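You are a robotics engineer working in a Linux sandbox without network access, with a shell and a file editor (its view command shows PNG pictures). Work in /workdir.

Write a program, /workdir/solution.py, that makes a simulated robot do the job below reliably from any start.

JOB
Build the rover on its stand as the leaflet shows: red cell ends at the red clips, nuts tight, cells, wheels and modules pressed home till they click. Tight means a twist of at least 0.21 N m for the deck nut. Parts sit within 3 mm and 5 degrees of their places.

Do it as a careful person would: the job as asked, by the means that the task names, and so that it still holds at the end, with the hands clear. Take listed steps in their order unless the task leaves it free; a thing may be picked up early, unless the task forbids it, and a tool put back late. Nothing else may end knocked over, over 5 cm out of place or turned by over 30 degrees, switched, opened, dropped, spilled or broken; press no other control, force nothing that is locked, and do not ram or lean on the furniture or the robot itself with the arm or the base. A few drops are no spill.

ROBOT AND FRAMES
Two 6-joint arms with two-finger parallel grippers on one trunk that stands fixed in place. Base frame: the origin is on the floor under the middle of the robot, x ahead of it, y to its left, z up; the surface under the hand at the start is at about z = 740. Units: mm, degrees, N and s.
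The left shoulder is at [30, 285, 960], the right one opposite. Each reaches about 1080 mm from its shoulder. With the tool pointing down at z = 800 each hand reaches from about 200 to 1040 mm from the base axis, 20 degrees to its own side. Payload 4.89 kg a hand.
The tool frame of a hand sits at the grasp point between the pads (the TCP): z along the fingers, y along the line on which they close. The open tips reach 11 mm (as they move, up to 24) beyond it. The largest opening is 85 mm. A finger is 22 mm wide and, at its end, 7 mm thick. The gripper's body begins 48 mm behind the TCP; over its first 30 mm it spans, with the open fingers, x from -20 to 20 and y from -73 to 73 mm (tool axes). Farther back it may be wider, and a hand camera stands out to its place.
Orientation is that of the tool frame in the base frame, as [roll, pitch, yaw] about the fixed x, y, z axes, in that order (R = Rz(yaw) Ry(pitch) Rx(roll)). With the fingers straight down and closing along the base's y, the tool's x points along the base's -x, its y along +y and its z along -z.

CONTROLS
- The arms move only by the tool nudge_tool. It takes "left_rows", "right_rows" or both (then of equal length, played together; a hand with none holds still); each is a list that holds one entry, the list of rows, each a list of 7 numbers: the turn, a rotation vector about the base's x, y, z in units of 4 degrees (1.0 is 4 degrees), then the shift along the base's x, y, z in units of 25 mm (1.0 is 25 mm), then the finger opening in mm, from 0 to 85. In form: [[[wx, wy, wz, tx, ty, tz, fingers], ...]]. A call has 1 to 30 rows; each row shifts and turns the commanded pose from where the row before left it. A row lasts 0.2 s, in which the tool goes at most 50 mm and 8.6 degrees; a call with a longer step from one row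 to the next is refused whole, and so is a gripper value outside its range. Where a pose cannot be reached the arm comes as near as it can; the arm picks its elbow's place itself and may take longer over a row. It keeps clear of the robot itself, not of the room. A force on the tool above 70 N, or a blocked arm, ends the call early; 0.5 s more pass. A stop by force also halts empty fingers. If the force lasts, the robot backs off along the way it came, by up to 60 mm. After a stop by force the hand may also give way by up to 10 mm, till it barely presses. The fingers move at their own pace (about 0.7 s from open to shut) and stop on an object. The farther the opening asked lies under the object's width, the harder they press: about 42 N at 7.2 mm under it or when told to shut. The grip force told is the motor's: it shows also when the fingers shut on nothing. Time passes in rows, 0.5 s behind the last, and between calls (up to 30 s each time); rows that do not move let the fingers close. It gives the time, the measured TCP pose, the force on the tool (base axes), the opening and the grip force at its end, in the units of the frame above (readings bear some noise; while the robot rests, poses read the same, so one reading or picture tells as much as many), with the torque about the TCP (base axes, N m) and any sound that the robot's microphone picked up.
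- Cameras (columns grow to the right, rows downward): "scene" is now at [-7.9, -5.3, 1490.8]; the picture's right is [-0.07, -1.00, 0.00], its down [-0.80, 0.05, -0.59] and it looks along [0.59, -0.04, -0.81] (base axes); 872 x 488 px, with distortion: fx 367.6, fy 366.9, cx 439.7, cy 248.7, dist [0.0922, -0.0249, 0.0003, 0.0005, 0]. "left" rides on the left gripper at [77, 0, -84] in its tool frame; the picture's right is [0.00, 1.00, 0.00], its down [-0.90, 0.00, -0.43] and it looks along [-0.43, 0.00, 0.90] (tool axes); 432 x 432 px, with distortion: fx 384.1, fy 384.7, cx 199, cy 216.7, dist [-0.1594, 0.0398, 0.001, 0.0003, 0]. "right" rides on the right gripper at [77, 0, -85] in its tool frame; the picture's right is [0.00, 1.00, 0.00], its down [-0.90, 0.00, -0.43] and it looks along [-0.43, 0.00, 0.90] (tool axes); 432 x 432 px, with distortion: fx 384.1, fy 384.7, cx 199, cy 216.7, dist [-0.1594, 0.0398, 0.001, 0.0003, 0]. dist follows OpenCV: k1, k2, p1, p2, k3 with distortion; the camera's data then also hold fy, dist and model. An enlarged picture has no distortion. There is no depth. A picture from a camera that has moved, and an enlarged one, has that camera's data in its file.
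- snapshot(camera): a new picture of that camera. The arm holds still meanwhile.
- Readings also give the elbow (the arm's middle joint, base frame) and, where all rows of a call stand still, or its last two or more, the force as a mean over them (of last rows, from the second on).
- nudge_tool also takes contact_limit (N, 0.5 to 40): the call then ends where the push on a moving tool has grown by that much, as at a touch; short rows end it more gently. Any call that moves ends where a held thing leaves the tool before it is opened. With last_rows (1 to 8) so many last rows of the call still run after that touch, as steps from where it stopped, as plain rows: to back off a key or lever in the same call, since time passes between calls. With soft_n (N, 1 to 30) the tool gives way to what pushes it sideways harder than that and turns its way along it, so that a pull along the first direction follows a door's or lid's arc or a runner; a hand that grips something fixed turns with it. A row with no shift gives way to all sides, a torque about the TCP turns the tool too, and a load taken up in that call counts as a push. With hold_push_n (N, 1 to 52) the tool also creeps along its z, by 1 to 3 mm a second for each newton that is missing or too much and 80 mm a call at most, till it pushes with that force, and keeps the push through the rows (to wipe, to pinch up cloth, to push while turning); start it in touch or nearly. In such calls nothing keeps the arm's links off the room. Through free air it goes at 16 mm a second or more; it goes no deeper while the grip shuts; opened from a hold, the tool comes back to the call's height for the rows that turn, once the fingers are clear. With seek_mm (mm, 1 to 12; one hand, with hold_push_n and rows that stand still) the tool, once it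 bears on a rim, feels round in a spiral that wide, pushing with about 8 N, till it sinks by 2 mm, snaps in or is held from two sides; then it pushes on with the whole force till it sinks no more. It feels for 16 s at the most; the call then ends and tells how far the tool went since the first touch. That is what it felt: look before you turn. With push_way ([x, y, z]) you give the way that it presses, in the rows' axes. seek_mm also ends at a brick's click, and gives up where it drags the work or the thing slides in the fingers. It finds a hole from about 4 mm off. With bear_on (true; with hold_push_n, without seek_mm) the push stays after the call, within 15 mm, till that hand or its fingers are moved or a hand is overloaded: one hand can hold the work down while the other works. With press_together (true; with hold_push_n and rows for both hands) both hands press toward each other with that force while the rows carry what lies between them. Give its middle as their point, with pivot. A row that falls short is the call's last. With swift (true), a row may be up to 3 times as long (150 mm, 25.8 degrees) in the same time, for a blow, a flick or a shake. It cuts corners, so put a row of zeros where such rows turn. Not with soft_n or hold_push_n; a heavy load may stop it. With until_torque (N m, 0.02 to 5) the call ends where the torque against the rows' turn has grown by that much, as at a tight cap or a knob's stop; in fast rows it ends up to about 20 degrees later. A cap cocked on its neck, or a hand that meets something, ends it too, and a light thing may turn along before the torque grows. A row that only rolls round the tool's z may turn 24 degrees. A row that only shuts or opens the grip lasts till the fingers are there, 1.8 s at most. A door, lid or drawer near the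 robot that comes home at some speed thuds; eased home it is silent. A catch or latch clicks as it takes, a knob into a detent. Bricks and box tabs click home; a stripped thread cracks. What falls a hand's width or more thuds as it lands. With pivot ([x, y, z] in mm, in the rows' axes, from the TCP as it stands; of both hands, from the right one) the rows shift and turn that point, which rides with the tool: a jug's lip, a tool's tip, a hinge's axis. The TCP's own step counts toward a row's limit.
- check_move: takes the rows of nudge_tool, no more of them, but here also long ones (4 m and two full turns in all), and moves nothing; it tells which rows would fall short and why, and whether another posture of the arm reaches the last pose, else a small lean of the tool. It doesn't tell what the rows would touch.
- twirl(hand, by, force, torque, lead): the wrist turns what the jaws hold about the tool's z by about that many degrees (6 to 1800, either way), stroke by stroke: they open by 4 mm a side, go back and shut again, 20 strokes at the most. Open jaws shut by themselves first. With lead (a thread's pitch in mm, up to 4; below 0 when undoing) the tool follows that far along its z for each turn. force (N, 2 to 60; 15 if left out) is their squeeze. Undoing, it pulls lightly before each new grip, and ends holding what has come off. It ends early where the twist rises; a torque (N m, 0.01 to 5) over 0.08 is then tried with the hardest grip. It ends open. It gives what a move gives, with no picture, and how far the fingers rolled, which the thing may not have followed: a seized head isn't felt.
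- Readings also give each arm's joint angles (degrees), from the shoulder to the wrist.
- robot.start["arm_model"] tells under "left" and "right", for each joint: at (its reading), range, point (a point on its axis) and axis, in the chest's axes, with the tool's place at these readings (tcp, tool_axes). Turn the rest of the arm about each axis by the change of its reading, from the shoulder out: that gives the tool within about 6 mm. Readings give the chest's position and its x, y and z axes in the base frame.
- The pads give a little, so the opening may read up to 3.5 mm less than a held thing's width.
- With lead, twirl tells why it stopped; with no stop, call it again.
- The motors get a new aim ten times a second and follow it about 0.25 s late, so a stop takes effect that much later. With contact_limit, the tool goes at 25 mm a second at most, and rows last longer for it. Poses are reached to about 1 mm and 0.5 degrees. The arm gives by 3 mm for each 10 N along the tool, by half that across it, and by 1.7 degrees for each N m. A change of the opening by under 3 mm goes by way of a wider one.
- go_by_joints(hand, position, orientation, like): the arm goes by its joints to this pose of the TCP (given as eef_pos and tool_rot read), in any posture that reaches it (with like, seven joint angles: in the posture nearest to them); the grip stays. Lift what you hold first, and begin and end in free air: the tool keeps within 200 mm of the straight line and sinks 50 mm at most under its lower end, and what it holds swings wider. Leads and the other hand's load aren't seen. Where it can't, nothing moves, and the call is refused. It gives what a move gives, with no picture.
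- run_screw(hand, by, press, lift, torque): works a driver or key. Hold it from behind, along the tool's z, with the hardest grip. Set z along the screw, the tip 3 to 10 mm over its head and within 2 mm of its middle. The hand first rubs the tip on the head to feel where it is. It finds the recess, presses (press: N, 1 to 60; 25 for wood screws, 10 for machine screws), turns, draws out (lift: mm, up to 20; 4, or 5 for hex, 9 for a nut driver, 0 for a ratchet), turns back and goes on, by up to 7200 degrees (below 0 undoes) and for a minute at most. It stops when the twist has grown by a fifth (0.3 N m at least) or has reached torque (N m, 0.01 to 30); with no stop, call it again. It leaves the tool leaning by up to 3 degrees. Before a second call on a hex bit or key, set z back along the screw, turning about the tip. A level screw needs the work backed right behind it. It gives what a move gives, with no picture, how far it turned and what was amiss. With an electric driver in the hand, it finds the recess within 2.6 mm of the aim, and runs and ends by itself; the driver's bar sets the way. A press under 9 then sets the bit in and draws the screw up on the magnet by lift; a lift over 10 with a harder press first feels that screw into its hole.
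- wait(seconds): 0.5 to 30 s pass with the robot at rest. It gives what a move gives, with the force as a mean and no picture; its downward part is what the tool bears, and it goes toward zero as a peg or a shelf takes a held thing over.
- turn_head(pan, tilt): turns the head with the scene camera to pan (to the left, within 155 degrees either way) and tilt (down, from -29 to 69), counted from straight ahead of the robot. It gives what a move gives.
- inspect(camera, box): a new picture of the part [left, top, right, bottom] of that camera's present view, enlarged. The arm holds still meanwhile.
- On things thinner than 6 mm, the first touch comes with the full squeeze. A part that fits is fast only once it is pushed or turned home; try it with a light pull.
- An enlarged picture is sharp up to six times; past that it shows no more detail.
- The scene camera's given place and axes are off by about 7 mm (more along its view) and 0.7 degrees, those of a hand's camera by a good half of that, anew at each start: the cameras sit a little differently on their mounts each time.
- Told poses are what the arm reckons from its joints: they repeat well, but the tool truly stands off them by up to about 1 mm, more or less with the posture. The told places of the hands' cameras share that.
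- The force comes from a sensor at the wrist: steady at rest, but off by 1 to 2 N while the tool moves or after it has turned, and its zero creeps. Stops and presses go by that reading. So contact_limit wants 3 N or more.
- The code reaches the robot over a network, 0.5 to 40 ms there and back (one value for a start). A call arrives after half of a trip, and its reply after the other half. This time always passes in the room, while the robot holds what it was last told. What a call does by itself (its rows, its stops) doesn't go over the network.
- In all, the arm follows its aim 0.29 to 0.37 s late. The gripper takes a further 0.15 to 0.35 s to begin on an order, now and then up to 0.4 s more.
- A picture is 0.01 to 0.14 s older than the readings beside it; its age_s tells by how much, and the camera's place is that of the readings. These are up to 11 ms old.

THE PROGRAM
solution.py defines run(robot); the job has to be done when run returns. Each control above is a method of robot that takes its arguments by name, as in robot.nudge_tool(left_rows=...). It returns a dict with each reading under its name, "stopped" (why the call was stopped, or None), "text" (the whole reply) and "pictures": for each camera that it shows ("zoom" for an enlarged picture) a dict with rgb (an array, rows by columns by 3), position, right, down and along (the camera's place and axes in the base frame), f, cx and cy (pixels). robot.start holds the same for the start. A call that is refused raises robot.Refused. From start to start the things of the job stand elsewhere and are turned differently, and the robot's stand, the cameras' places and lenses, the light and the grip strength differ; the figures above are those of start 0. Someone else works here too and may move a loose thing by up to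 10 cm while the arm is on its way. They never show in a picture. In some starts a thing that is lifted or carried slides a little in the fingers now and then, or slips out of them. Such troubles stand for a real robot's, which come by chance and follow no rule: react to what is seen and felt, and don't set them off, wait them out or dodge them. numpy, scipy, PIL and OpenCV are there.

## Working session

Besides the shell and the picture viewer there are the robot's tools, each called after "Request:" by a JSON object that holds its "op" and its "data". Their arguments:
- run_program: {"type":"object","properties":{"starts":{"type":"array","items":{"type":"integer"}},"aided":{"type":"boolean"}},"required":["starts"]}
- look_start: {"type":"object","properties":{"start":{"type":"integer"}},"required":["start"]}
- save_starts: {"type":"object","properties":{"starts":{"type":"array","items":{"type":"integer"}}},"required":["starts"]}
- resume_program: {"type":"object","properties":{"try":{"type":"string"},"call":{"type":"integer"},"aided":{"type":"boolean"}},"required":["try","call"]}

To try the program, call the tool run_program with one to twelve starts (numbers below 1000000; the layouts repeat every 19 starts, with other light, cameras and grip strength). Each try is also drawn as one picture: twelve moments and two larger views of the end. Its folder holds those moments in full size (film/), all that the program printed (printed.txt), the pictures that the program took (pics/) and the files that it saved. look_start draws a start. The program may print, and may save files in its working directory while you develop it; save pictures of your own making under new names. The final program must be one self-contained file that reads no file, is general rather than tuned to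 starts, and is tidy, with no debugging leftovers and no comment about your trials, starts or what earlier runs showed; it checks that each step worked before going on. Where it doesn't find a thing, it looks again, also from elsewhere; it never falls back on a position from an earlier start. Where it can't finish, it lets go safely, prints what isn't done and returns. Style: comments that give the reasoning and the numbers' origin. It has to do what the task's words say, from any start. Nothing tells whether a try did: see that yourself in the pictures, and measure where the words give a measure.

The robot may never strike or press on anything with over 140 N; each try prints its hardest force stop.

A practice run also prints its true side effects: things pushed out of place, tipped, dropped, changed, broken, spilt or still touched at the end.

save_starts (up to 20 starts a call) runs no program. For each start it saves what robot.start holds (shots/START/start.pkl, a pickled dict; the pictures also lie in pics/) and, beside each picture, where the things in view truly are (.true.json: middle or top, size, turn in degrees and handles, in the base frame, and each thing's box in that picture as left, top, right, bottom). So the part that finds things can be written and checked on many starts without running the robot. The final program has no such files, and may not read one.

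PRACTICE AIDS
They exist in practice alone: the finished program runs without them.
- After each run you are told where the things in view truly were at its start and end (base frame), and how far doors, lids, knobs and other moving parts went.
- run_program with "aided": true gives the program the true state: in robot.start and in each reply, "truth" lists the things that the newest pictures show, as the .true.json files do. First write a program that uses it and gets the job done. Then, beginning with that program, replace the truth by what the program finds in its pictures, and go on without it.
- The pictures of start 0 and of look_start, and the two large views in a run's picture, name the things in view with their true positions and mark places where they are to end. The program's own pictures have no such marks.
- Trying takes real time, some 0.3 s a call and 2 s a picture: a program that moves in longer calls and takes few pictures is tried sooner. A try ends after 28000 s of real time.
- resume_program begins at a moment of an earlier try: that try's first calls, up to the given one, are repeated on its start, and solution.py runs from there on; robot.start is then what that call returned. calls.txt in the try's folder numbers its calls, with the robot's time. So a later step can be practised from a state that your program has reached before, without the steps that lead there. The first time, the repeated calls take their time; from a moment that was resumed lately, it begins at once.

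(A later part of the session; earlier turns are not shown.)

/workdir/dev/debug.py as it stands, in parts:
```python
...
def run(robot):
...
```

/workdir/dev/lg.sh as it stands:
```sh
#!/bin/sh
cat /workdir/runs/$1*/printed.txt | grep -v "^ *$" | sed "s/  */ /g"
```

Request:
{"op": "run_program", "data": {"starts": [5,6,12,4], "aided": true}}

```text
start 5: the program ran to its end; ended at 1400 s after 572 calls; force stops 0; side effects: none; picture: runs/010_start5/film.png
truly, at the start (base frame, mm): gear motor middle [350.0, 63.0, 760.0], turned 90.0 degrees; gear motor middle [350.0, -262.0, 760.0], turned 90.0 degrees; gear motor middle [405.0, 63.0, 760.0], turned 90.0 degrees; gear motor middle [405.0, -262.0, 760.0], turned 90.0 degrees; deck spacer middle [254.0, -146.0, 750.0], turned -159.0 degrees; deck spacer middle [389.0, -191.0, 760.0], turned -119.0 degrees; top deck middle [585.0, -370.0, 765.0], turned 0.0 degrees; rover wheel middle [370.0, 175.0, 758.0], turned -90.0 degrees; rover wheel middle [345.0, -353.0, 758.0], turned -101.0 degrees; rover wheel middle [370.0, 265.0, 758.0], turned -90.0 degrees; rover wheel middle [370.0, -465.0, 758.0], turned -90.0 degrees; battery cell middle [607.0, 135.0, 759.0], turned -134.0 degrees; deck nut middle [479.0, -218.0, 757.0], turned -113.0 degrees; battery cell middle [520.0, -11.0, 759.0], turned -44.0 degrees; deck nut middle [428.0, -324.0, 757.0], turned -94.0 degrees; controller board middle [478.0, 111.0, 760.0], turned -113.0 degrees
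truly, at the end (base frame, mm): gear motor middle [417.0, -58.0, 791.0], turned 90.0 degrees; gear motor middle [418.0, -142.0, 791.0], turned 91.0 degrees; gear motor middle [549.0, -57.0, 791.0], turned -64.0 degrees; gear motor middle [550.0, -142.0, 791.0], turned -119.0 degrees; top deck middle [484.0, -99.0, 808.0], turned -90.0 degrees; rover wheel middle [549.0, -35.0, 791.0], turned 0.0 degrees; rover wheel middle [549.0, -164.0, 791.0], turned 180.0 degrees; rover wheel middle [417.0, -35.0, 791.0], turned 0.0 degrees; rover wheel middle [418.0, -165.0, 791.0], turned 1.0 degrees; battery cell middle [462.0, -100.0, 790.0], turned -90.0 degrees; deck nut middle [550.0, -99.0, 814.0], turned -136.0 degrees; battery cell middle [506.0, -100.0, 791.0], turned -90.0 degrees; deck nut middle [418.0, -100.0, 814.0], turned -43.0 degrees; controller board middle [484.0, -99.0, 818.0], turned -90.0 degrees; sonar sensor middle [390.0, -99.0, 824.0], turned -90.0 degrees; line sensor middle [379.0, -100.0, 787.0], turned -90.0 degrees
                                                                                                                                                                                                                                                                                                                                                                                                                                                                                                                                                                                                                                                                                                                                                                                                                                                                                                                                                                                                                                                                                                                                                                                                                                                                                                                                                                                                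                                                                                                                                                                                                                                                                                                                                                                                                                                                                                                                                                                                                                                                                                                                                                                                                                                                                                                                                                                                
motor: the motor does not sit right
motor: the motor does not sit right
wheel: there is no free way for the left arm
wheel: the rover is not where it was
sonar: the sonar is not where it was
The rover is built.

start 6: the program ran to its end; ended at 1134 s after 440 calls; force stops 0; side effects: none; picture: runs/010_start6/film.png
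truly, at the start (base frame, mm): gear motor middle [450.0, 263.0, 760.0], turned 90.0 degrees; gear motor middle [450.0, -63.0, 760.0], turned 90.0 degrees; gear motor middle [505.0, 263.0, 760.0], turned 90.0 degrees; gear motor middle [505.0, -63.0, 760.0], turned 90.0 degrees; deck spacer middle [443.0, 53.0, 760.0], turned 111.0 degrees; deck spacer middle [398.0, 361.0, 760.0], turned 46.0 degrees; top deck middle [685.0, -170.0, 765.0], turned 0.0 degrees; rover wheel middle [458.0, 347.0, 758.0], turned 88.0 degrees; rover wheel middle [470.0, -175.0, 758.0], turned -90.0 degrees; rover wheel middle [470.0, 465.0, 758.0], turned -90.0 degrees; rover wheel middle [470.0, -265.0, 758.0], turned -90.0 degrees; battery cell middle [689.0, 280.0, 759.0], turned -90.0 degrees; deck nut middle [585.0, -50.0, 757.0], turned -90.0 degrees; battery cell middle [614.0, 193.0, 759.0], turned 159.0 degrees; deck nut middle [568.0, -157.0, 757.0], turned 129.0 degrees; controller board middle [665.0, 380.0, 760.0], turned -90.0 degrees
truly, at the end (base frame, mm): gear motor middle [519.0, 142.0, 791.0], turned -91.0 degrees; gear motor middle [519.0, 58.0, 791.0], turned -90.0 degrees; gear motor middle [651.0, 142.0, 791.0], turned -90.0 degrees; gear motor middle [651.0, 57.0, 791.0], turned -91.0 degrees; top deck middle [585.0, 101.0, 808.0], turned -90.0 degrees; rover wheel middle [651.0, 165.0, 791.0], turned 1.0 degrees; rover wheel middle [650.0, 35.0, 791.0], turned 179.0 degrees; rover wheel middle [520.0, 165.0, 791.0], turned 179.0 degrees; rover wheel middle [519.0, 35.0, 791.0], turned 0.0 degrees; battery cell middle [563.0, 100.0, 791.0], turned -90.0 degrees; deck nut middle [651.0, 100.0, 814.0], turned -112.0 degrees; battery cell middle [607.0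, 100.0, 790.0], turned -90.0 degrees; deck nut middle [519.0, 100.0, 814.0], turned 107.0 degrees; controller board middle [585.0, 101.0, 817.0], turned -90.0 degrees; sonar sensor middle [491.0, 101.0, 824.0], turned -90.0 degrees; line sensor middle [480.0, 100.0, 787.0], turned -90.0 degrees
                                                                                                                                                                                                                                                                                                                                                                                                                                                                                                                                                                                                                                                                                                                                                                                                                                                                                                                                                                                                                                                                                                                                                                                                                                                                                                                                                                                                                                                                                                                                                                                                                                                                                                                                                                                                                                                                                                                                                                                                                                                                                                                                                                                       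                                                                                                                                                                                                                                                                                                                                                                                        
The rover is built.

start 12: the program ran to its end; ended at 1381 s after 537 calls; force stops 0; side effects: none; picture: runs/010_start12/film.png
truly, at the start (base frame, mm): gear motor middle [450.0, 113.0, 760.0], turned 89.0 degrees; gear motor middle [450.0, -212.0, 760.0], turned 91.0 degrees; gear motor middle [505.0, 113.0, 760.0], turned 89.0 degrees; gear motor middle [505.0, -212.0, 760.0], turned 91.0 degrees; deck spacer middle [357.0, 50.0, 750.0], turned 131.0 degrees; deck spacer middle [680.0, 102.0, 760.0], turned -64.0 degrees; top deck middle [685.0, -320.0, 765.0], turned 0.0 degrees; rover wheel middle [501.0, 196.0, 758.0], turned 154.0 degrees; rover wheel middle [451.0, -290.0, 758.0], turned -1.0 degrees; rover wheel middle [470.0, 315.0, 758.0], turned -90.0 degrees; rover wheel middle [470.0, -415.0, 758.0], turned -90.0 degrees; battery cell middle [694.0, 34.0, 759.0], turned -24.0 degrees; deck nut middle [618.0, -148.0, 757.0], turned -81.0 degrees; battery cell middle [634.0, 130.0, 759.0], turned -90.0 degrees; deck nut middle [602.0, -265.0, 757.0], turned 86.0 degrees; controller board middle [709.0, 163.0, 760.0], turned 81.0 degrees
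truly, at the end (base frame, mm): gear motor middle [521.0, -2.0, 791.0], turned -92.0 degrees; gear motor middle [519.0, -87.0, 791.0], turned -90.0 degrees; gear motor middle [652.0, -4.0, 791.0], turned -91.0 degrees; gear motor middle [651.0, -89.0, 791.0], turned -92.0 degrees; deck spacer middle [651.0, -46.0, 791.0], turned -68.0 degrees; top deck middle [586.0, -45.0, 808.0], turned -91.0 degrees; rover wheel middle [653.0, 18.0, 791.0], turned -1.0 degrees; rover wheel middle [650.0, -111.0, 791.0], turned 178.0 degrees; rover wheel middle [521.0, 21.0, 791.0], turned -2.0 degrees; rover wheel middle [519.0, -109.0, 791.0], turned 179.0 degrees; battery cell middle [608.0, -46.0, 791.0], turned -91.0 degrees; deck nut middle [652.0, -47.0, 814.0], turned -113.0 degrees; battery cell middle [564.0, -45.0, 790.0], turned -91.0 degrees; deck nut middle [520.0, -44.0, 814.0], turned 59.0 degrees; controller board middle [586.0, -45.0, 817.0], turned -91.0 degrees; sonar sensor middle [492.0, -44.0, 824.0], turned -91.0 degrees
                                                                                                                                                                                                                                                                                                                                                                                                                                                                                                                                                                                                                                                                                                                                                                                                                                                                                                                                                                                                                                                                                                                                                                                                                                                                                                                                                                                                      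                                                                                                                                                                                                                                                                                                                                                                                                                                                                                                                                                                                                                                                                                                                                                                                                                                                                                                                                      
line sensor: there is no way to grasp the line sensor
wheel: the rover is not where it was
wheel: there is no free way for the left arm
wheel: the rover is not where it was
controller: the controller is not seen in the fingers
The rover is built.

start 4: the program ran to its end; ended at 393 s after 180 calls; force stops 0; side effects: none; picture: runs/010_start4/film.png
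truly, at the start (base frame, mm): gear motor middle [450.0, 113.0, 760.0], turned 90.0 degrees; gear motor middle [450.0, -213.0, 760.0], turned 90.0 degrees; gear motor middle [505.0, 113.0, 760.0], turned 90.0 degrees; gear motor middle [505.0, -213.0, 760.0], turned 90.0 degrees; deck spacer middle [423.0, -59.0, 760.0], turned 140.0 degrees; deck spacer middle [574.0, 109.0, 760.0], turned -90.0 degrees; top deck middle [685.0, -320.0, 765.0], turned 0.0 degrees; rover wheel middle [420.0, 192.0, 758.0], turned -67.0 degrees; rover wheel middle [470.0, -325.0, 758.0], turned -90.0 degrees; rover wheel middle [470.0, 315.0, 758.0], turned -90.0 degrees; rover wheel middle [470.0, -415.0, 758.0], turned -90.0 degrees; battery cell middle [660.0, 39.0, 759.0], turned 102.0 degrees; deck nut middle [555.0, -197.0, 757.0], turned -171.0 degrees; battery cell middle [609.0, 130.0, 759.0], turned 100.0 degrees; deck nut middle [596.0, -289.0, 757.0], turned 31.0 degrees; controller board middle [549.0, 190.0, 760.0], turned 123.0 degrees
truly, at the end (base frame, mm): gear motor middle [450.0, 112.0, 760.0], turned 90.0 degrees; gear motor middle [450.0, -213.0, 760.0], turned 90.0 degrees; gear motor middle [505.0, 112.0, 760.0], turned 90.0 degrees; gear motor middle [505.0, -213.0, 760.0], turned 90.0 degrees; deck spacer middle [520.0, -51.0, 791.0], turned 140.0 degrees; deck spacer middle [651.0, -51.0, 791.0], turned -90.0 degrees; top deck middle [685.0, -320.0, 765.0], turned 0.0 degrees; rover wheel middle [420.0, 192.0, 758.0], turned -67.0 degrees; rover wheel middle [470.0, -325.0, 758.0], turned -90.0 degrees; rover wheel middle [470.0, 315.0, 758.0], turned -90.0 degrees; rover wheel middle [470.0, -415.0, 758.0], turned -90.0 degrees; battery cell middle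 [607.0, -51.0, 790.0], turned -90.0 degrees; deck nut middle [555.0, -197.0, 757.0], turned -171.0 degrees; battery cell middle [564.0, -50.0, 790.0], turned -90.0 degrees; deck nut middle [596.0, -289.0, 757.0], turned 31.0 degrees; controller board middle [549.0, 190.0, 760.0], turned 123.0 degrees
                                                                                                                                                                                                                                                                                                                                                                                                                                                                                                                                                                                                                                                                                                                                                                                                                                                                                                                                                                                                                                                                                                                                                                                                                                                                                                                                                                                                                                                                                                                                                                                                                                                                                                                                                                                                                                                                                                                                                                                                                                                                                                                             
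line sensor: the line sensor is not where it was
line sensor: the line sensor is not where it was
line sensor: the line sensor is not where it was
line sensor: the line sensor is not where it was
line sensor: the line sensor is not where it was
line sensor: the line sensor is not where it was
line sensor: the line sensor is not where it was
Giving up: no line sensor could be fitted.  Not done: line sensor, motor, motor, motor, motor, deck, nut, nut,
```

```bash
cd /workdir
dev/lg.sh 010_start6 | grep -v "plan \| measure .* True\|calibrate [1-5]" | cut -c1-200 | head -120
```

```text
[38 82s c19] nudge cont=4 F [-0.2 0.2 0.5] w 0.0 TOUCH :: 
[68 198s c31] v12 search 23.8s deck 0.67[ 101 -271 -16] motor 0.69[-135 -163 -22] motor 0.68[ -80 -163 -22] motor 0.64[-81 163 -21] motor 0.61[-136 161 -21] cell 0.52[ 29 93 -22] cell 0.47[104 180 -22
[68 198s c31] ==== spacer
[106 280s c42] v14 sight spacer w 14.8 score 0.39 load moved [-0.02 -0.36 0. ] turned [ 0. -0.3 -0. ] rover [-0.17 0.5 -0.71]
[120 324s c48] nudge cont=4 off [0.28 0.36 0.74] F [-0.4 -0.3 0.9] w 14.8 TOUCH :: 
[120 324s c48] insert spacer True off [0.28 0.36 0.74]
[123 335s c51] v15 inspect spacer True 0.41 [-0.2 -2. -0. -0.1 0.4 1.2]
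[123 335s c51] ==== spacer
[148 390s c62] v17 sight spacer w 16.1 score 0.46 load moved [0.7 0.02 0.04] turned [ 0. -0.7 -0. ] rover [ 0.16 -0.76 0.55]
[154 407s c67] nudge cont=4 off [ 0.48 -0.38 43.39] F [0.2 0.2 0.6] w 16.1 TOUCH :: 
[163 446s c68] nudge hold=8 seek=4 off [-2.32 -0.68 0.39] F [0.3 0.4 0.5] w 16.1 stopped in row 8 (left hand): it sank and bears again, or is held from two sides :: the left tool went since the first 
[164 451s c69] insert spacer True off [-2.32 -0.68 0.39]
[168 458s c72] v18 inspect spacer True 0.45 [ 0.3 -3.1 0. -0.1 -0.2 -0.9]
[168 458s c72] ==== cell
[188 505s c84] v20 sight cell w 17.7 score 0.56 load moved [-0.95 1.11 0.07] turned [ 0. 0.2 -0.3] rover [ 0.04 -0.45 0.11]
[196 534s c89] nudge cont=4 off [-0.25 0.59 5.7 ] F [ 0.9 -0.1 -1.4] w 17.7 TOUCH :: 
[198 544s c90] nudge hold=9 off [-0.15 0.59 -0.3 ] F [-0.8 0.8 6. ] w 17.7 None :: heard: snap
[199 549s c91] insert cell True off [-0.15 0.59 -0.3 ]
[202 556s c93] ==== cell
[225 601s c106] v22 sight cell w 17.7 score 0.65 load moved [-0.51 -0.51 0.14] turned [0. 0.9 0.2] rover [0.05 0.36 0.41]
[232 631s c111] nudge cont=4 off [ 0.29 0.62 10.89] F [0.2 1. 0.1] w 17.7 TOUCH :: 
[234 642s c112] nudge hold=9 off [0.69 0.72 5.89] F [-2.2 5.1 7.3] w 17.7 None :: 
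[240 666s c114] nudge hold=9 seek=4 off [-0.31 0.72 2.29] F [0.7 0.5 0.7] w 17.7 stopped in row 8 (left hand): it sank and bears again, or is held from two sides :: the left tool went since the first 
[241 669s c115] insert cell True off [-0.31 0.72 2.29]
[244 676s c117] ==== line sensor
[266 727s c129] v24 sight line sensor w 55.9 score 0.58 load moved [0.45 0.02 0.09] turned [ 0. -0.2 -0.2] rover [ 0.02 -0.23 -0.38]
[274 751s c134] nudge cont=4 off [-0.03 0.85 -0.69] F [-0.4 -0.2 0.3] w 55.9 TOUCH :: heard: snap | 
[276 761s c135] nudge hold=9 off [ 0.07 0.75 -0.69] F [-2.4 0.7 7.9] w 55.9 None :: 
[277 765s c136] insert line sensor True off [ 0.17 0.75 -0.69]
[281 771s c138] ==== motor
[300 807s c149] v26 sight motor w 20.0 score 0.57 load moved [0.01 0.55 0.1 ] turned [0.1 0.5 0.1] rover [0.03 0.18 0.46]
[307 821s c154] nudge cont=4 off [-0.03 0.41 6.08] F [-0.1 -0.3 0.9] w 20.0 TOUCH :: 
[311 841s c155] nudge hold=8 seek=4 off [-0.23 -1.29 0.48] F [0.6 0.4 1.2] w 20.0 stopped in row 8 (left hand): it sank and bears again, or is held from two sides :: the left tool went since the first
[312 846s c156] insert motor True off [-0.23 -1.19 0.58]
[315 854s c159] v27 inspect motor True 0.6 [ 3.2 0.1 1.1 -0. -0.1 -0.4]
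[315 854s c159] ==== motor
[336 899s c171] v29 sight motor w 20.0 score 0.51 load moved [ 0.42 -0.91 0.06] turned [-0.1 0.3 -0.2] rover [0.32 0.38 0.35]
[342 925s c176] nudge cont=4 off [ 0.21 -0.22 9.19] F [ 0.2 -0.1 0.7] w 20.0 TOUCH :: 
[346 955s c177] nudge hold=8 seek=4 off [ 0.81 -1.02 -0.11] F [0.7 0.5 1.4] w 20.0 stopped in row 8 (left hand): it sank and bears again, or is held from two sides :: the left tool went since the firs
[347 963s c178] insert motor True off [ 0.81 -0.92 -0.01]
[350 976s c181] v30 inspect motor True 0.55 [ 2.5 -1.3 0.1 -0.2 -0.2 -0.2]
[350 976s c181] ==== motor
[371 1035s c193] v32 sight motor w 20.0 score 0.57 load moved [-0.74 0.61 0.02] turned [-0. 0.1 0.2] rover [-0.06 -0.14 -0.18]
[379 1068s c198] insert motor True off [ 0.4 -0.23 0.96]
[382 1084s c201] v33 inspect motor True 0.55 [ 2.7 0.6 -0.9 -0.3 0.4 -1.6]
[382 1084s c201] ==== motor
[404 1151s c213] v35 sight motor w 20.0 score 0.58 load moved [ 0.66 -0.25 0.11] turned [-0.1 0.5 -0.1] rover [0. 0.27 0.45]
[411 1171s c218] nudge cont=4 off [ 0.91 -0.15 8.94] F [0.1 0.3 1.1] w 20.0 TOUCH :: 
[419 1218s c219] nudge hold=8 seek=4 off [-0.69 2.65 -0.26] F [ 0.6 -0.2 0.8] w 20.0 stopped in row 8 (left hand): it sank and bears again, or is held from two sides :: the left tool went since the fi
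[420 1224s c220] insert motor True off [-0.69 2.65 -0.26]
[423 1237s c223] v36 inspect motor True 0.59 [ 2.2 0.8 -0.5 0.2 -0.3 -0.8]
[423 1237s c223] ==== deck
[449 1307s c234] v38 sight deck w 54.1 score 0.65 load moved [ 1.03 -0.42 -0.47] turned [ 0. 0.9 -0.2] rover [-0.2 -0.12 -0.93]
[459 1335s c239] nudge cont=4 off [0.64 0.12 1.21] F [-0.2 -0.1 0.4] w 54.1 TOUCH :: 
[459 1335s c239] insert deck True off [0.64 0.12 1.21]
[463 1346s c242] v39 inspect deck True 0.73 [-0.7 -0.6 -0.1 0.3 0.4 1.6]
[463 1346s c242] ==== nut
[479 1388s c253] v41 sight nut w 28.1 score 0.44 load moved [-0.2 -0.01 -0. ] turned [ 0.1 -0.4 0. ] rover [-0.26 0.45 0.34]
[488 1416s c258] nudge cont=4 off [ 0.42 -0.62 7.77] F [-0.2 -0.7 0.8] w 28.1 TOUCH :: 
[488 1416s c258] insert nut True off [ 0.42 -0.62 7.77]
[556 1676s c261] twirl by=1800 lead=1.25 torq=0.3 F [-2.4 -3. -4.6] w 41.6 None :: fingers rolled: 1020.0 | strokes: 7
[620 1984s c262] twirl by=1800 lead=1.25 torq=0.3 F [-2.9 -3.1 -4.8] w 41.6 None :: fingers rolled: 900.0 | strokes: 6
[656 2101s c263] twirl by=1800 lead=1.25 torq=0.3 F [0.2 1.4 1.7] w 41.6 the twist at the wrist rose to the torque asked for :: fingers rolled: 254.0 | strokes: 4 | stopped: 
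[658 2106s c265] v42 inspect nut True 0.57 [ 1.3 -2. 0. -0. -0.1 0.3]
[658 2106s c265] ==== nut
[672 2135s c273] v44 sight nut w 27.6 score 0.54 load moved [-0.82 -0.04 -0.04] turned [ 0.1 -1. -0. ] rover [ 0.17 -0.22 0.01]
[681 2156s c278] nudge cont=4 off [ 0.29 -0.51 7.46] F [-1.1 -0.6 0.9] w 27.6 TOUCH :: 
[681 2156s c278] insert nut True off [ 0.29 -0.51 7.46]
[747 2392s c281] twirl by=1800 lead=1.25 torq=0.3 F [-2.8 -3.2 -4.1] w 42.1 None :: fingers rolled: 1010.0 | strokes: 7
[810 2614s c282] twirl by=1800 lead=1.25 torq=0.3 F [-3.2 -3.1 -5.1] w 40.8 None :: fingers rolled: 900.0 | strokes: 6
[847 2707s c283] twirl by=1800 lead=1.25 torq=0.3 F [0.6 0.7 2.1] w 38.7 the twist at the wrist rose to the torque asked for :: fingers rolled: 235.0 | strokes: 4 | stopped: 
[848 2713s c285] v45 inspect nut True 0.61 [ 1.4 -1.5 0. 0. 0. 0.2]
[848 2713s c285] ==== wheel
[877 2787s c299] v47 sight wheel w 55.9 score 0.56 load moved [-0.88 -0.83 0.18] turned [ 0. -1.4 0.1] rover [ 0.04 -0.95 0.54]
[888 2834s c305] nudge hold=9 off [ 0.35 -2.33 0.95] F [1. 9.5 1.1] w 55.9 None :: heard: snap
[889 2841s c306] insert wheel True off [ 0.35 -2.03 0.65]
[892 2851s c308] ==== wheel
[914 2918s c321] v49 sight wheel w 55.9 score 0.54 load moved [-0.3 -1.04 0.21] turned [-0.1 -2.2 -0.1] rover [-0.01 -0.05 -0.25]
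[923 2950s c326] nudge cont=4 off [-0.27 -1.12 0.29] F [-0.6 3.4 -0.5] w 55.9 None :: heard: snap
[925 2963s c327] nudge hold=9 off [-0.27 -1.42 0.39] F [-1.9 9.6 -0.3] w 55.9 None :: 
[926 2971s c328] insert wheel True off [-0.27 -1.12 0.19]
[930 2980s c330] ==== wheel
[960 3067s c346] v51 sight wheel w 55.9 score 0.24 load moved [-0.06 -0.45 0.03] turned [-0.1 0.1 0.2] rover [-0.15 0.25 0.07]
[970 3100s c351] nudge cont=4 off [-0.12 0.34 0.47] F [ 0.5 -0.2 0.1] w 55.9 None :: heard: snap
[972 3114s c352] nudge hold=9 off [0.58 0.94 0.37] F [-1.1 -8.8 0.4] w 55.9 None :: 
[973 3120s c353] insert wheel True off [0.48 0.84 0.27]
[976 3127s c355] ==== wheel
[999 3182s c368] v53 sight wheel w 55.9 score 0.54 load moved [ 0.07 -0.01 -0.03] turned [ 0. -0.5 0. ] rover [0.08 1.23 1.45]
[1007 3203s c373] nudge cont=4 off [ 0.15 -7.35 0.11] F [0.2 0.1 1.4] w 55.9 TOUCH :: 
[1009 3213s c374] nudge hold=9 off [-0.55 -0.95 0.51] F [-1.4 -8.5 3.9] w 55.9 None :: heard: snap
[1010 3218s c375] insert wheel True off [-0.65 -1.05 0.41]
[1013 3224s c377] ==== controller
[1034 3272s c387] v55 sight controller w 43.9 score 0.38 load moved [0.12 0.04 0.05] turned [-0.1 -0.2 -0.2] rover [-0.01 -1.53 -1.14]
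[1044 3296s c392] nudge cont=4 off [-0.25 0.41 0.08] F [0.6 0.1 0.4] w 43.9 TOUCH :: heard: snap | 
[1046 3306s c393] nudge hold=9 off [-0.25 0.31 0.08] F [-1. 0.6 7.4] w 43.9 None :: 
[1047 3311s c394] insert controller True off [-0.25 0.31 0.08]
[1050 3320s c396] ==== beacon
[1072 3372s c406] v57 sight beacon w 15.6 score 0.22 load moved [ 0.6 -0.12 0.02] turned [-0. -0.6 -0. ] rover [-0.09 0.33 -0.71]
[1080 3398s c411] nudge cont=4 off [-0.17 -0.28 1.66] F [-0.5 1. -0.9] w 15.6 TOUCH :: heard: snap | 
[1082 3409s c412] nudge hold=9 off [-0.07 -0.18 1.66] F [-2.2 -0.8 7.5] w 15.6 None :: 
[1083 3415s c413] insert beacon True off [-0.07 -0.18 1.66]
[1087 3425s c415] ==== sonar
[1113 3492s c428] v59 sight sonar w 46.0 score 0.46 load moved [1.24 0.34 0.03] turned [ 0.1 -1.4 0. ] rover [ 0.04 -0.15 0.81]
[1122 3518s c433] nudge cont=4 off [-0.6 0.57 0.06] F [-0.7 -0.3 0.2] w 46.0 TOUCH :: heard: snap | 
[1124 3533s c434] nudge hold=9 off [-0.3 0.57 0.06] F [-3. 0.6 7.3] w 46.0 None :: 
[1125 3539s c435] insert sonar True off [-0.3 0.57 0.06]
[1128 3550s c437] PRINT The rover is built.
[1134 3563s c440] end
The rover is built.
```

```bash
cd /workdir && ls && wc -l src/*.py && cat dev/lg.sh && ls tries 2>/dev/null | tail -20
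```

```text
dev
pics
runs
shots
solution.py
src
start0
tmp
  205 src/00_head.py
  147 src/10_models.py
  331 src/20_vision.py
  220 src/30_bench.py
  189 src/40_arm.py
  207 src/50_plan.py
  471 src/60_build.py
 1770 total
#!/bin/sh
cat /workdir/runs/$1*/printed.txt | grep -v "^ *$" | sed "s/  */ /g"
```

```bash
cd /workdir && cat src/00_head.py src/10_models.py
```

```text
"""Build the rover on its stand, step by step as the leaflet shows.

Every part is modelled as a few boxes and cylinders.  The same models serve to find a part in a
picture, to measure how it sits in the fingers, to choose a grasp that hits nothing and to check
that it is home.  Lengths are in mm, angles in degrees, forces in N; poses are 4 x 4 matrices.
"""
import copy
import functools
import itertools

import cv2
import numpy as np
from scipy import fft
from scipy.spatial.transform import Rotation


# ---------------------------------------------------------------------------------- geometry

EX, EY, EZ = np.eye(3)


def unit(v):
    return v / np.maximum(np.linalg.norm(v, axis=-1, keepdims=True), 1e-12)


def turn(vector):
    """The rotation matrix of a rotation vector in degrees."""
    return cv2.Rodrigues(np.radians(np.asarray(vector, float)))[0]


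def turn_vector(rotation):
    return Rotation.from_matrix(rotation).as_rotvec(degrees=True)


def angle_between(a, b):
    return float(np.degrees(np.arctan2(np.linalg.norm(np.cross(a, b)), np.dot(a, b))))


def swing(a, b):
    """The shortest rotation that takes direction a to direction b."""
    return turn(unit(np.cross(a, b)) * angle_between(a, b))


def frame(place=(0, 0, 0), rotation=np.eye(3)):
    pose = np.eye(4)
    pose[:3, :3], pose[:3, 3] = rotation, place
    return pose


def inverse(pose):
    return frame(-pose[:3, :3].T @ pose[:3, 3], pose[:3, :3].T)


def apply(pose, points):
    points = np.asarray(points, float)
    return (pose[:3, :3] @ points.reshape(-1, 3).T + pose[:3, 3:]).T.reshape(points.shape)


def shifted(pose, shift):
    return frame(pose[:3, 3] + shift, pose[:3, :3])


def twisted(pose, twist):
    """The pose turned about its own origin and shifted; twist = (turn, shift) in its own axes."""
    return pose @ frame(twist[3:], turn(twist[:3]))


def twist_between(a, b):
    step = inverse(a) @ b
    return np.r_[turn_vector(step[:3, :3]), step[:3, 3]]


def ramp(x, low, high):
    """0 at low, 1 at high, straight in between (high may be the smaller one)."""
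    return np.clip((x - low) / (high - low), 0, 1)


# Paints.  METAL mirrors its surroundings and a HOLE shows what lies behind, so neither has a
# colour of its own; HAND marks the gripper, which only hides things.
(BLUE, RED, ORANGE, YELLOW, GREEN, TEAL, PURPLE, BLACK, WHITE, WOOD,
 METAL, HOLE, HAND, NOTHING) = range(14)


BOX_EDGES = [(axis, np.insert(signs, axis, 0)) for axis in range(3) for signs in itertools.product((-1, 1), (-1, 1))]


class Solid:
    """A union of painted boxes and cylinders (a cylinder's axis is its own z)."""

    def __init__(self, poses, halves, rounds, paints):
        self.poses, self.halves = np.array(poses, float), np.array(halves, float)
        self.rounds, self.paints = np.array(rounds, bool), np.array(paints, int)

    def __add__(self, other):
        if not isinstance(other, Solid):                # the zero of an empty sum
            return self
        return Solid(*(np.concatenate([a, b]) for a, b in zip(self.columns(), other.columns())))

    __radd__ = __add__

    def __len__(self):
        return len(self.paints)

    def columns(self):
        return self.poses, self.halves, self.rounds, self.paints

    def at(self, pose):
        return Solid(pose @ self.poses, self.halves, self.rounds, self.paints)

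    def only(self, keep):
        return Solid(*(column[keep] for column in self.columns()))

    def local(self, vectors):
        """These vectors in each piece's own axes: an array of pieces x 3 x vectors."""
        axes = self.poses[:, :3, :3].transpose(0, 2, 1).reshape(-1, 3)
        return (np.float32(axes) @ np.float32(vectors).T).reshape(len(self), 3, len(vectors))

    def centres(self, origin):
        """Where each piece lies as seen from the origin, in its own axes."""
        return np.float32(self.poses[:, :3, :3].transpose(0, 2, 1) @ (self.poses[:, :3, 3] - origin)[..., None])

    def distances(self, points):
        """Signed distance of each point (columns) from each piece (rows)."""
        local, r = self.local(points) - self.centres(0), self.rounds
        local[r, 0] = np.sqrt(local[r, 0] ** 2 + local[r, 1] ** 2)
        out = np.abs(local) - np.float32(self.halves)[..., None]
        out[r, 1] = -1e3
        return np.sqrt((np.maximum(out, 0) ** 2).sum(1)) + np.minimum(out.max(1), 0)

    def near(self, point, reach):
        return self.only(self.distances(np.array([point], float))[:, 0] < reach)

    def cast(self, eye, rays):
        """For each unit ray from the eye: how far it gets, and the piece it hits (-1: none)."""
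        centre, way, r = self.centres(eye), self.local(rays), self.rounds
        way[np.abs(way) < 1e-7] = 1e-7
        halves = np.float32(self.halves)[..., None]
        middle, half = centre / way, halves / np.abs(way)       # where it is between each pair of faces
        (cx, cy), (wx, wy) = centre[r, :2].transpose(1, 0, 2), way[r, :2].transpose(1, 0, 2)
        square = wx * wx + wy * wy
        chord = (halves[r, 0] ** 2 - (cx * wy - cy * wx) ** 2 / square) / square
        middle[r, 0] = middle[r, 1] = (cx * wx + cy * wy) / square
        half[r, 0] = half[r, 1] = np.sign(chord) * np.sqrt(np.abs(chord))
        enter, leave = (middle - half).max(1), (middle + half).min(1)
        enter[(enter >= leave) | (enter < 0)] = np.inf
        depth = enter.min(0)
        return depth, np.where(np.isfinite(depth), (enter == depth).argmax(0), -1)

    def edges(self, eye, gap):
        """Points a gap apart on all edges and outlines, their tangents and their pieces."""
        found = []
        for k, (pose, half, is_round, _) in enumerate(zip(*self.columns())):
            lines = []
            if is_round:
                angles = np.linspace(0, 2 * np.pi, max(12, int(2 * np.pi * half[0] / gap)), False)
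                ring = np.stack([np.cos(angles), np.sin(angles), 0 * angles], 1)
                view = apply(inverse(pose), eye)
                for end in (-1, 1) if half[2] > 0.2 else (1,):
                    found.append((pose, k, ring * half[0] + EZ * end * half[2], ring[:, [1, 0, 2]] * (-1, 1, 0)))
                if np.hypot(*view[:2]) > half[0]:
                    for side in (-1, 1):
                        a = np.arctan2(view[1], view[0]) + side * np.arccos(half[0] / np.hypot(*view[:2]))
                        lines.append((2, half[0] * np.array([np.cos(a), np.sin(a), 0])))
            else:
                lines = [(axis, half * signs) for axis, signs in BOX_EDGES]
            for axis, middle in lines:
                length = 2 * half[axis] - 1.4           # corners are rounded, so stay off them
                if length > 0:
                    count = int(length / gap) + 1
                    along = (np.arange(count) + 0.5 - count / 2) * length / count
                    way = np.tile(np.eye(3)[axis], (count, 1))
                    found.append((pose, k, middle + along[:, None] * way, way))
        return (np.concatenate([apply(pose, p) for pose, _, p, _ in found]),
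                np.concatenate([t @ pose[:3, :3].T for pose, _, _, t in found]),
                np.concatenate([np.full(len(p), k) for _, k, p, _ in found]))

    def skin(self, gap):
        """Points about a gap apart all over the surface."""
        found = []
        for pose, half, is_round, _ in zip(*self.columns()):
            grid = np.stack(np.meshgrid(*(np.linspace(-1, 1, int(2 * h / gap) + 2) for h in half)), -1)
            grid = grid[np.abs(grid).max(-1) == 1]
            if is_round:
                grid[:, :2] = unit(grid[:, :2]) * np.abs(grid[:, :2]).max(1, keepdims=True)
            found.append(apply(pose, grid * half))
        points = np.concatenate(found)
        return points[self.distances(points).min(0) > -0.5]


def box(x, y, z, paint):
    """A box from its three ranges; a single number stands for a range about zero."""
    low, high = np.array([(-r, r) if np.isscalar(r) else sorted(r) for r in (x, y, z)], float).T
    return Solid([frame((low + high) / 2)], [(high - low) / 2], [False], [paint])


def rod(start, end, radius, paint):
    start, end = np.array(start, float), np.array(end, float)
    way = unit(end - start)
    rotation = swing(EZ, way if way[2] >= 0 else -way)
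    return Solid([frame((start + end) / 2, rotation)],
                 [(radius, radius, np.linalg.norm(end - start) / 2)], [True], [paint])


def post(z, radius, paint, x=0, y=0):
    return rod((x, y, z[0]), (x, y, z[1]), radius, paint)


# ------------------------------------------------------------------------------------ the kit
# All sizes were measured on the kit itself.  The rover's frame has its origin on top of the
# chassis plate, midway between the studs, with x to the rear and y to the left.  A part's own
# frame has the rover's axes once it is fitted.

MAT_Z, TABLE_Z = -31, -41
PLATE_HEIGHT = 740 - TABLE_Z        # first guess, from the table's height; a touch settles it
STUD_X, CELL_X, POCKET_Y = 66, 22, 32
STUD_TOP, DECK_Z, DECK_TOP = 44, 20, 26


def chassis_model():
    model = (box((-84, 95), 55, (-5, 0), BLUE) + box((-115, -84), 39.5, (-5, 0), BLUE)
             + box((-108.2, -102.2), 12, (0, 6.3), BLACK))
    for a, b in itertools.product((-1, 1), (-1, 1)):
        if a > 0:                                       # the nose's slanted sides
            model += box(17, (0, -b * 13), (-5, 0), BLUE).at(frame((-99.3, b * 47.4, 0), turn(EZ * b * 26)))
        model += box((a * CELL_X - 8.8, a * CELL_X + 8.8), (b * 33.4, b * 37), (0, 12.5), RED if b < 0 else BLACK)
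        pocket = box(10.4, (-21.2, -18.4), (0, 7), BLUE) + box(10.4, (18.4, 21.2), (0, 7), BLUE)
        for c in (-1, 1):
            model += box((a * CELL_X + c * 9.6, a * CELL_X + c * 12.4), (b * 20.1, b * 25.9), (0, 8.5), BLACK)
            pocket += box((c * 10.4, c * 13.2), 21.2, (0, 7.5), BLUE)
        model += pocket.at(frame((a * STUD_X, b * POCKET_Y, 0)))
    for x in (-STUD_X, STUD_X):
        model += post((0, 20.5), 4, BLUE, x) + post((20.5, STUD_TOP - 1), 4, WHITE, x)
    return model


CHASSIS = chassis_model()
STAND = (box((-121, 101), 30, (MAT_Z, -5), WOOD) + box(20, 61.5, (MAT_Z, -5), WOOD)
         + box((-121, -115.5), 30, (-5, -1), WOOD) + box((95.5, 101), 30, (-5, -1), WOOD)
         + box(20, (55.5, 61.5), (-5, -1), WOOD) + box(20, (-61.5, -55.5), (-5, -1), WOOD))
# The mat is a loose board that carries the stand, and wooden strips for the cells and the deck.
# Walls and a shelf close in the table behind and at both ends.
MAT = box((-200, 160), 430, (TABLE_Z, MAT_Z), NOTHING)
FLOOR = (box(900, 1200, (TABLE_Z - 30, TABLE_Z), NOTHING) + MAT + box((500, 900), 1200, 2000, NOTHING)
         + sum(box(900, (side * 740, side * 1200), 2000, NOTHING) for side in (1, -1))
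         + sum(box((x - 1.5, x + 1.5), (160, 200), (MAT_Z, MAT_Z + 3), WOOD) for x in (41, 59, 96, 114))
         + sum(box((68, 132), (y - 4, y + 4), (MAT_Z, MAT_Z + 8), WOOD) for y in (-235, -305)))
# The leaflet is an A3 board that leans back; its frame's origin is the middle of its foot.
LEAFLET = box((0, 5), 211, (0, 300), WHITE)
LEAFLET_LEAN, LEAFLET_COLUMNS, LEAFLET_ROWS = 30, (-202, -101, 0, 101, 202), (5, 95, 184.5, 272.5)


def spins(axis, count):
    return [frame(rotation=turn(axis * 360 * k / count)) for k in range(count)]


def both_ends(z, radius, paint):
    return post((z - 0.02, z), radius, paint) + post((-z, 0.02 - z), radius, paint)


class Kind:
    """One kind of part.

    key is the paint that gives it away.  ups are its axes that may point up as it lies, the
    usual one first.  axis is the one it is round about, if any, and twins are the turns that
    leave it unchanged.  Each grip is (point, closing direction, width, and the most and the least
    that the fingertips may reach past the point), the best grip first.
    """

    def __init__(self, name, count, solid, key, ups, grips, axis=None, twins=(np.eye(4),)):
        self.name, self.count, self.solid, self.key = name, count, solid, key
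        self.ups, self.grips, self.axis, self.twins = ups, grips, axis, np.array(twins)
        self.paints = np.unique(np.where(solid.paints == METAL, WHITE, solid.paints))
        self.ends_differ = len(twins) < 48
        self.skin = solid.skin(3)
        self.middle = (self.skin.min(0) + self.skin.max(0)) / 2
        self.radius = np.linalg.norm(self.skin - self.middle, axis=1).max()

    def resting(self, up, yaw, spot):
        """The pose with that axis up, its middle over the spot and its lowest point level with it."""
        rotation = turn(EZ * yaw) @ (swing(up, EZ) if up[2] > -1 else turn(EX * 180))
        middle = rotation @ self.middle
        return frame(spot - np.array([middle[0], middle[1], (self.skin @ rotation[2]).min()]), rotation)


FLIPS = spins(EX, 2)
SPACER = Kind('spacer', 2, post((-9.95, 9.95), 8, WHITE) + both_ends(10, 4.4, HOLE), WHITE, (EZ, EX),
              [((0, 0, 5), EY, 16, 6, 3), ((0, 0, 0), EY, 16, 6, 2)], EZ,
              [s @ f for f in FLIPS for s in spins(EZ, 24)])
NUT = Kind('nut', 2, post((-6.9, 6.9), 13.8, METAL) + both_ends(6.95, 13.8, WHITE) + both_ends(7, 4.35, HOLE),
           WHITE, (EZ, EX), [((0, 0, 2), EY, 28, 4, 0)], EZ, [s @ f for f in FLIPS for s in spins(EZ, 24)])
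WHEEL = Kind('wheel', 4, post((-7, 7), 27.7, BLACK) + post((-7.9, 7.9), 24, BLACK)
             + both_ends(7.95, 20.3, WHITE) + both_ends(8, 3.2, HOLE), BLACK, (EZ, EX),
             [((0, 0, 0), EY, 56, 6, 0)], EZ, [s @ f for f in FLIPS for s in spins(EZ, 24)])
CELL = Kind('cell', 2, rod((0, -20, 0), (0, 32.2, 0), 9, GREEN) + rod((0, -32.2, 0), (0, -20, 0), 9, RED),
            GREEN, (EZ,), [((0, y, 0), EX, 18, 6, 3) for y in (0, 7, -7, 20, -20)] + [((0, 0, 0), EY, 65, 6, 0)], EY, spins(EY, 24))
MOTOR = Kind('motor', 4, box(9.8, (-2.6, 17.9), 9.8, YELLOW) + box(9.5, (-18, -2.6), 9.5, METAL)
             + rod((0, 17.9, 0), (0, 38.5, 0), 2.9, METAL), YELLOW, (EZ, EY),
             [((0, 2, 4), EX, 20, 7, 2)], twins=spins(EY, 4))
LINE = Kind('line sensor', 1, box(7.5, 28, (0, 10.7), RED)
            + sum(box((-8.4, -3), (y - 3, y + 3), (2.5, 11.4), BLACK) for y in (-20, 0, 20)),
            RED, (EZ, EX, -EX, -EZ), [((0, 0, 6), EY, 56, 3, 0)] + [((0, y, 6), EX, 16, 3, 0) for y in (0, 18, -18)])
DECK = Kind('deck', 1, box(103, 27, (0, 5.6), ORANGE) + box((-97, -91), 9, (5.6, 12.2), BLACK)
            + box(16, 2.9, (5.6, 12.2), BLACK) + post((5.6, 12.2), 4, BLACK, 94)
            + sum(post((5.6, 5.65), 4.5, HOLE, x) for x in (-STUD_X, STUD_X)), ORANGE, (EZ,),
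            [((x, 0, 3), EY, 54, 6, 1) for x in (0, 30, -30, 60, -60)])
BOARD = Kind('controller', 1, box(27.8, 21.8, (11, 13.5), GREEN) + box(21, 13, (0, 11), BLACK)
             + box(24, (16.2, 21.8), (13.5, 21), BLACK) + box(24, (-21.8, -16.2), (13.5, 21), BLACK)
             + box((-4, 12), 8, (13.5, 16), BLACK) + box((17.2, 28), 6.9, (13.5, 20), METAL)
             + box((17.2, 28), 6.9, (20, 20.05), WHITE) + post((13.5, 17.5), 3.5, RED, -17.8),
             GREEN, (EZ, -EZ, EY, -EY), [((0, 0, 15), EY, 44, 8, 2), ((0, 0, 13), EX, 56, 6, 2)])
SONAR = Kind('sonar', 1, box((1, 5), 22.8, (11.5, 33.8), TEAL) + box(7.3, 15.9, (0, 10.7), BLACK)
             + sum(rod((-7.8, y, 23), (1, y, 23), 7.8, METAL) + rod((-7.85, y, 23), (-7.8, y, 23), 6.7, BLACK)
                   for y in (-13, 13)),
             TEAL, (EZ, -EX, EX), [((3, 0, 23), EY, 46, 8, 2), ((-1.4, 0, 23), EX, 13, 6, 2)])
BEACON = Kind('beacon', 1, post((0, 7.4), 7.8, BLACK) + post((7.4, 22), 8, PURPLE) + post((22, 24.3), 7.2, PURPLE)
              + post((24.3, 25.6), 5, PURPLE), PURPLE, (EZ, EX), [((0, 0, 14), EY, 16, 8, 2)], EZ, spins(EZ, 24))
PLATE = Kind('chassis', 1, CHASSIS, BLUE, (EZ,), [])
# Parts with a telling colour come first: once found, they can't be taken for a plain one.
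KINDS = (DECK, MOTOR, CELL, BOARD, LINE, SONAR, BEACON, WHEEL, NUT, SPACER)


def fingertip(width):
    """How far the tips reach past the TCP: they swing on 57.5 mm links, 11 mm when wide open."""
    return np.sqrt(57.5 ** 2 - (width / 2 - 5.7) ** 2) - 33.2


def fingers(width):
    """The two fingers in the tool's frame; the first two pieces are their pads."""
    half, tip = width / 2, fingertip(width)

    def link(a, b, across):
        a, b = np.array([0, *a]), np.array([0, *b])
        return box(across, 6, np.linalg.norm(b - a) / 2 + 3, HAND).at(frame((a + b) / 2, swing(EZ, b - a)))

    pad = box(11, (half, half + 7.5), (tip - 37.5, tip), HAND)
    back = box(8.5, (half + 7.5, half + 13), (tip - 40, tip - 6), HAND)
    links = (link((half + 8, tip - 42), (half + 25, tip - 51), 14)
             + link((half + 25, tip - 51), (64 + width / 20, -72 - width / 7), 14)
             + link((half + 7, tip - 45), (13, -77), 19.5))
    return sum(piece + piece.at(frame(rotation=turn(EZ * 180))) for piece in (pad, back, links))


# The gripper's body, the wrist, the camera and the plug opposite it.
PALM = (box(18, 22, (-92, -50), HAND) + box(20, 42, (-92, -68), HAND) + post((-140, -88), 38, HAND)
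        + post((-290, -140), 45, HAND) + box((30, 98), 17, (-125, -79), HAND) + box((-56, -30), 19, (-127, -78), HAND))


@functools.lru_cache(None)
def hand_model(width):
    """The whole hand at that opening, as a solid and as points on its surface."""
    solid = fingers(width)
    return solid + PALM, np.concatenate([solid.only(slice(2)).skin(3.7), solid.only(slice(2, None)).skin(7), PALM.skin(16)])
```

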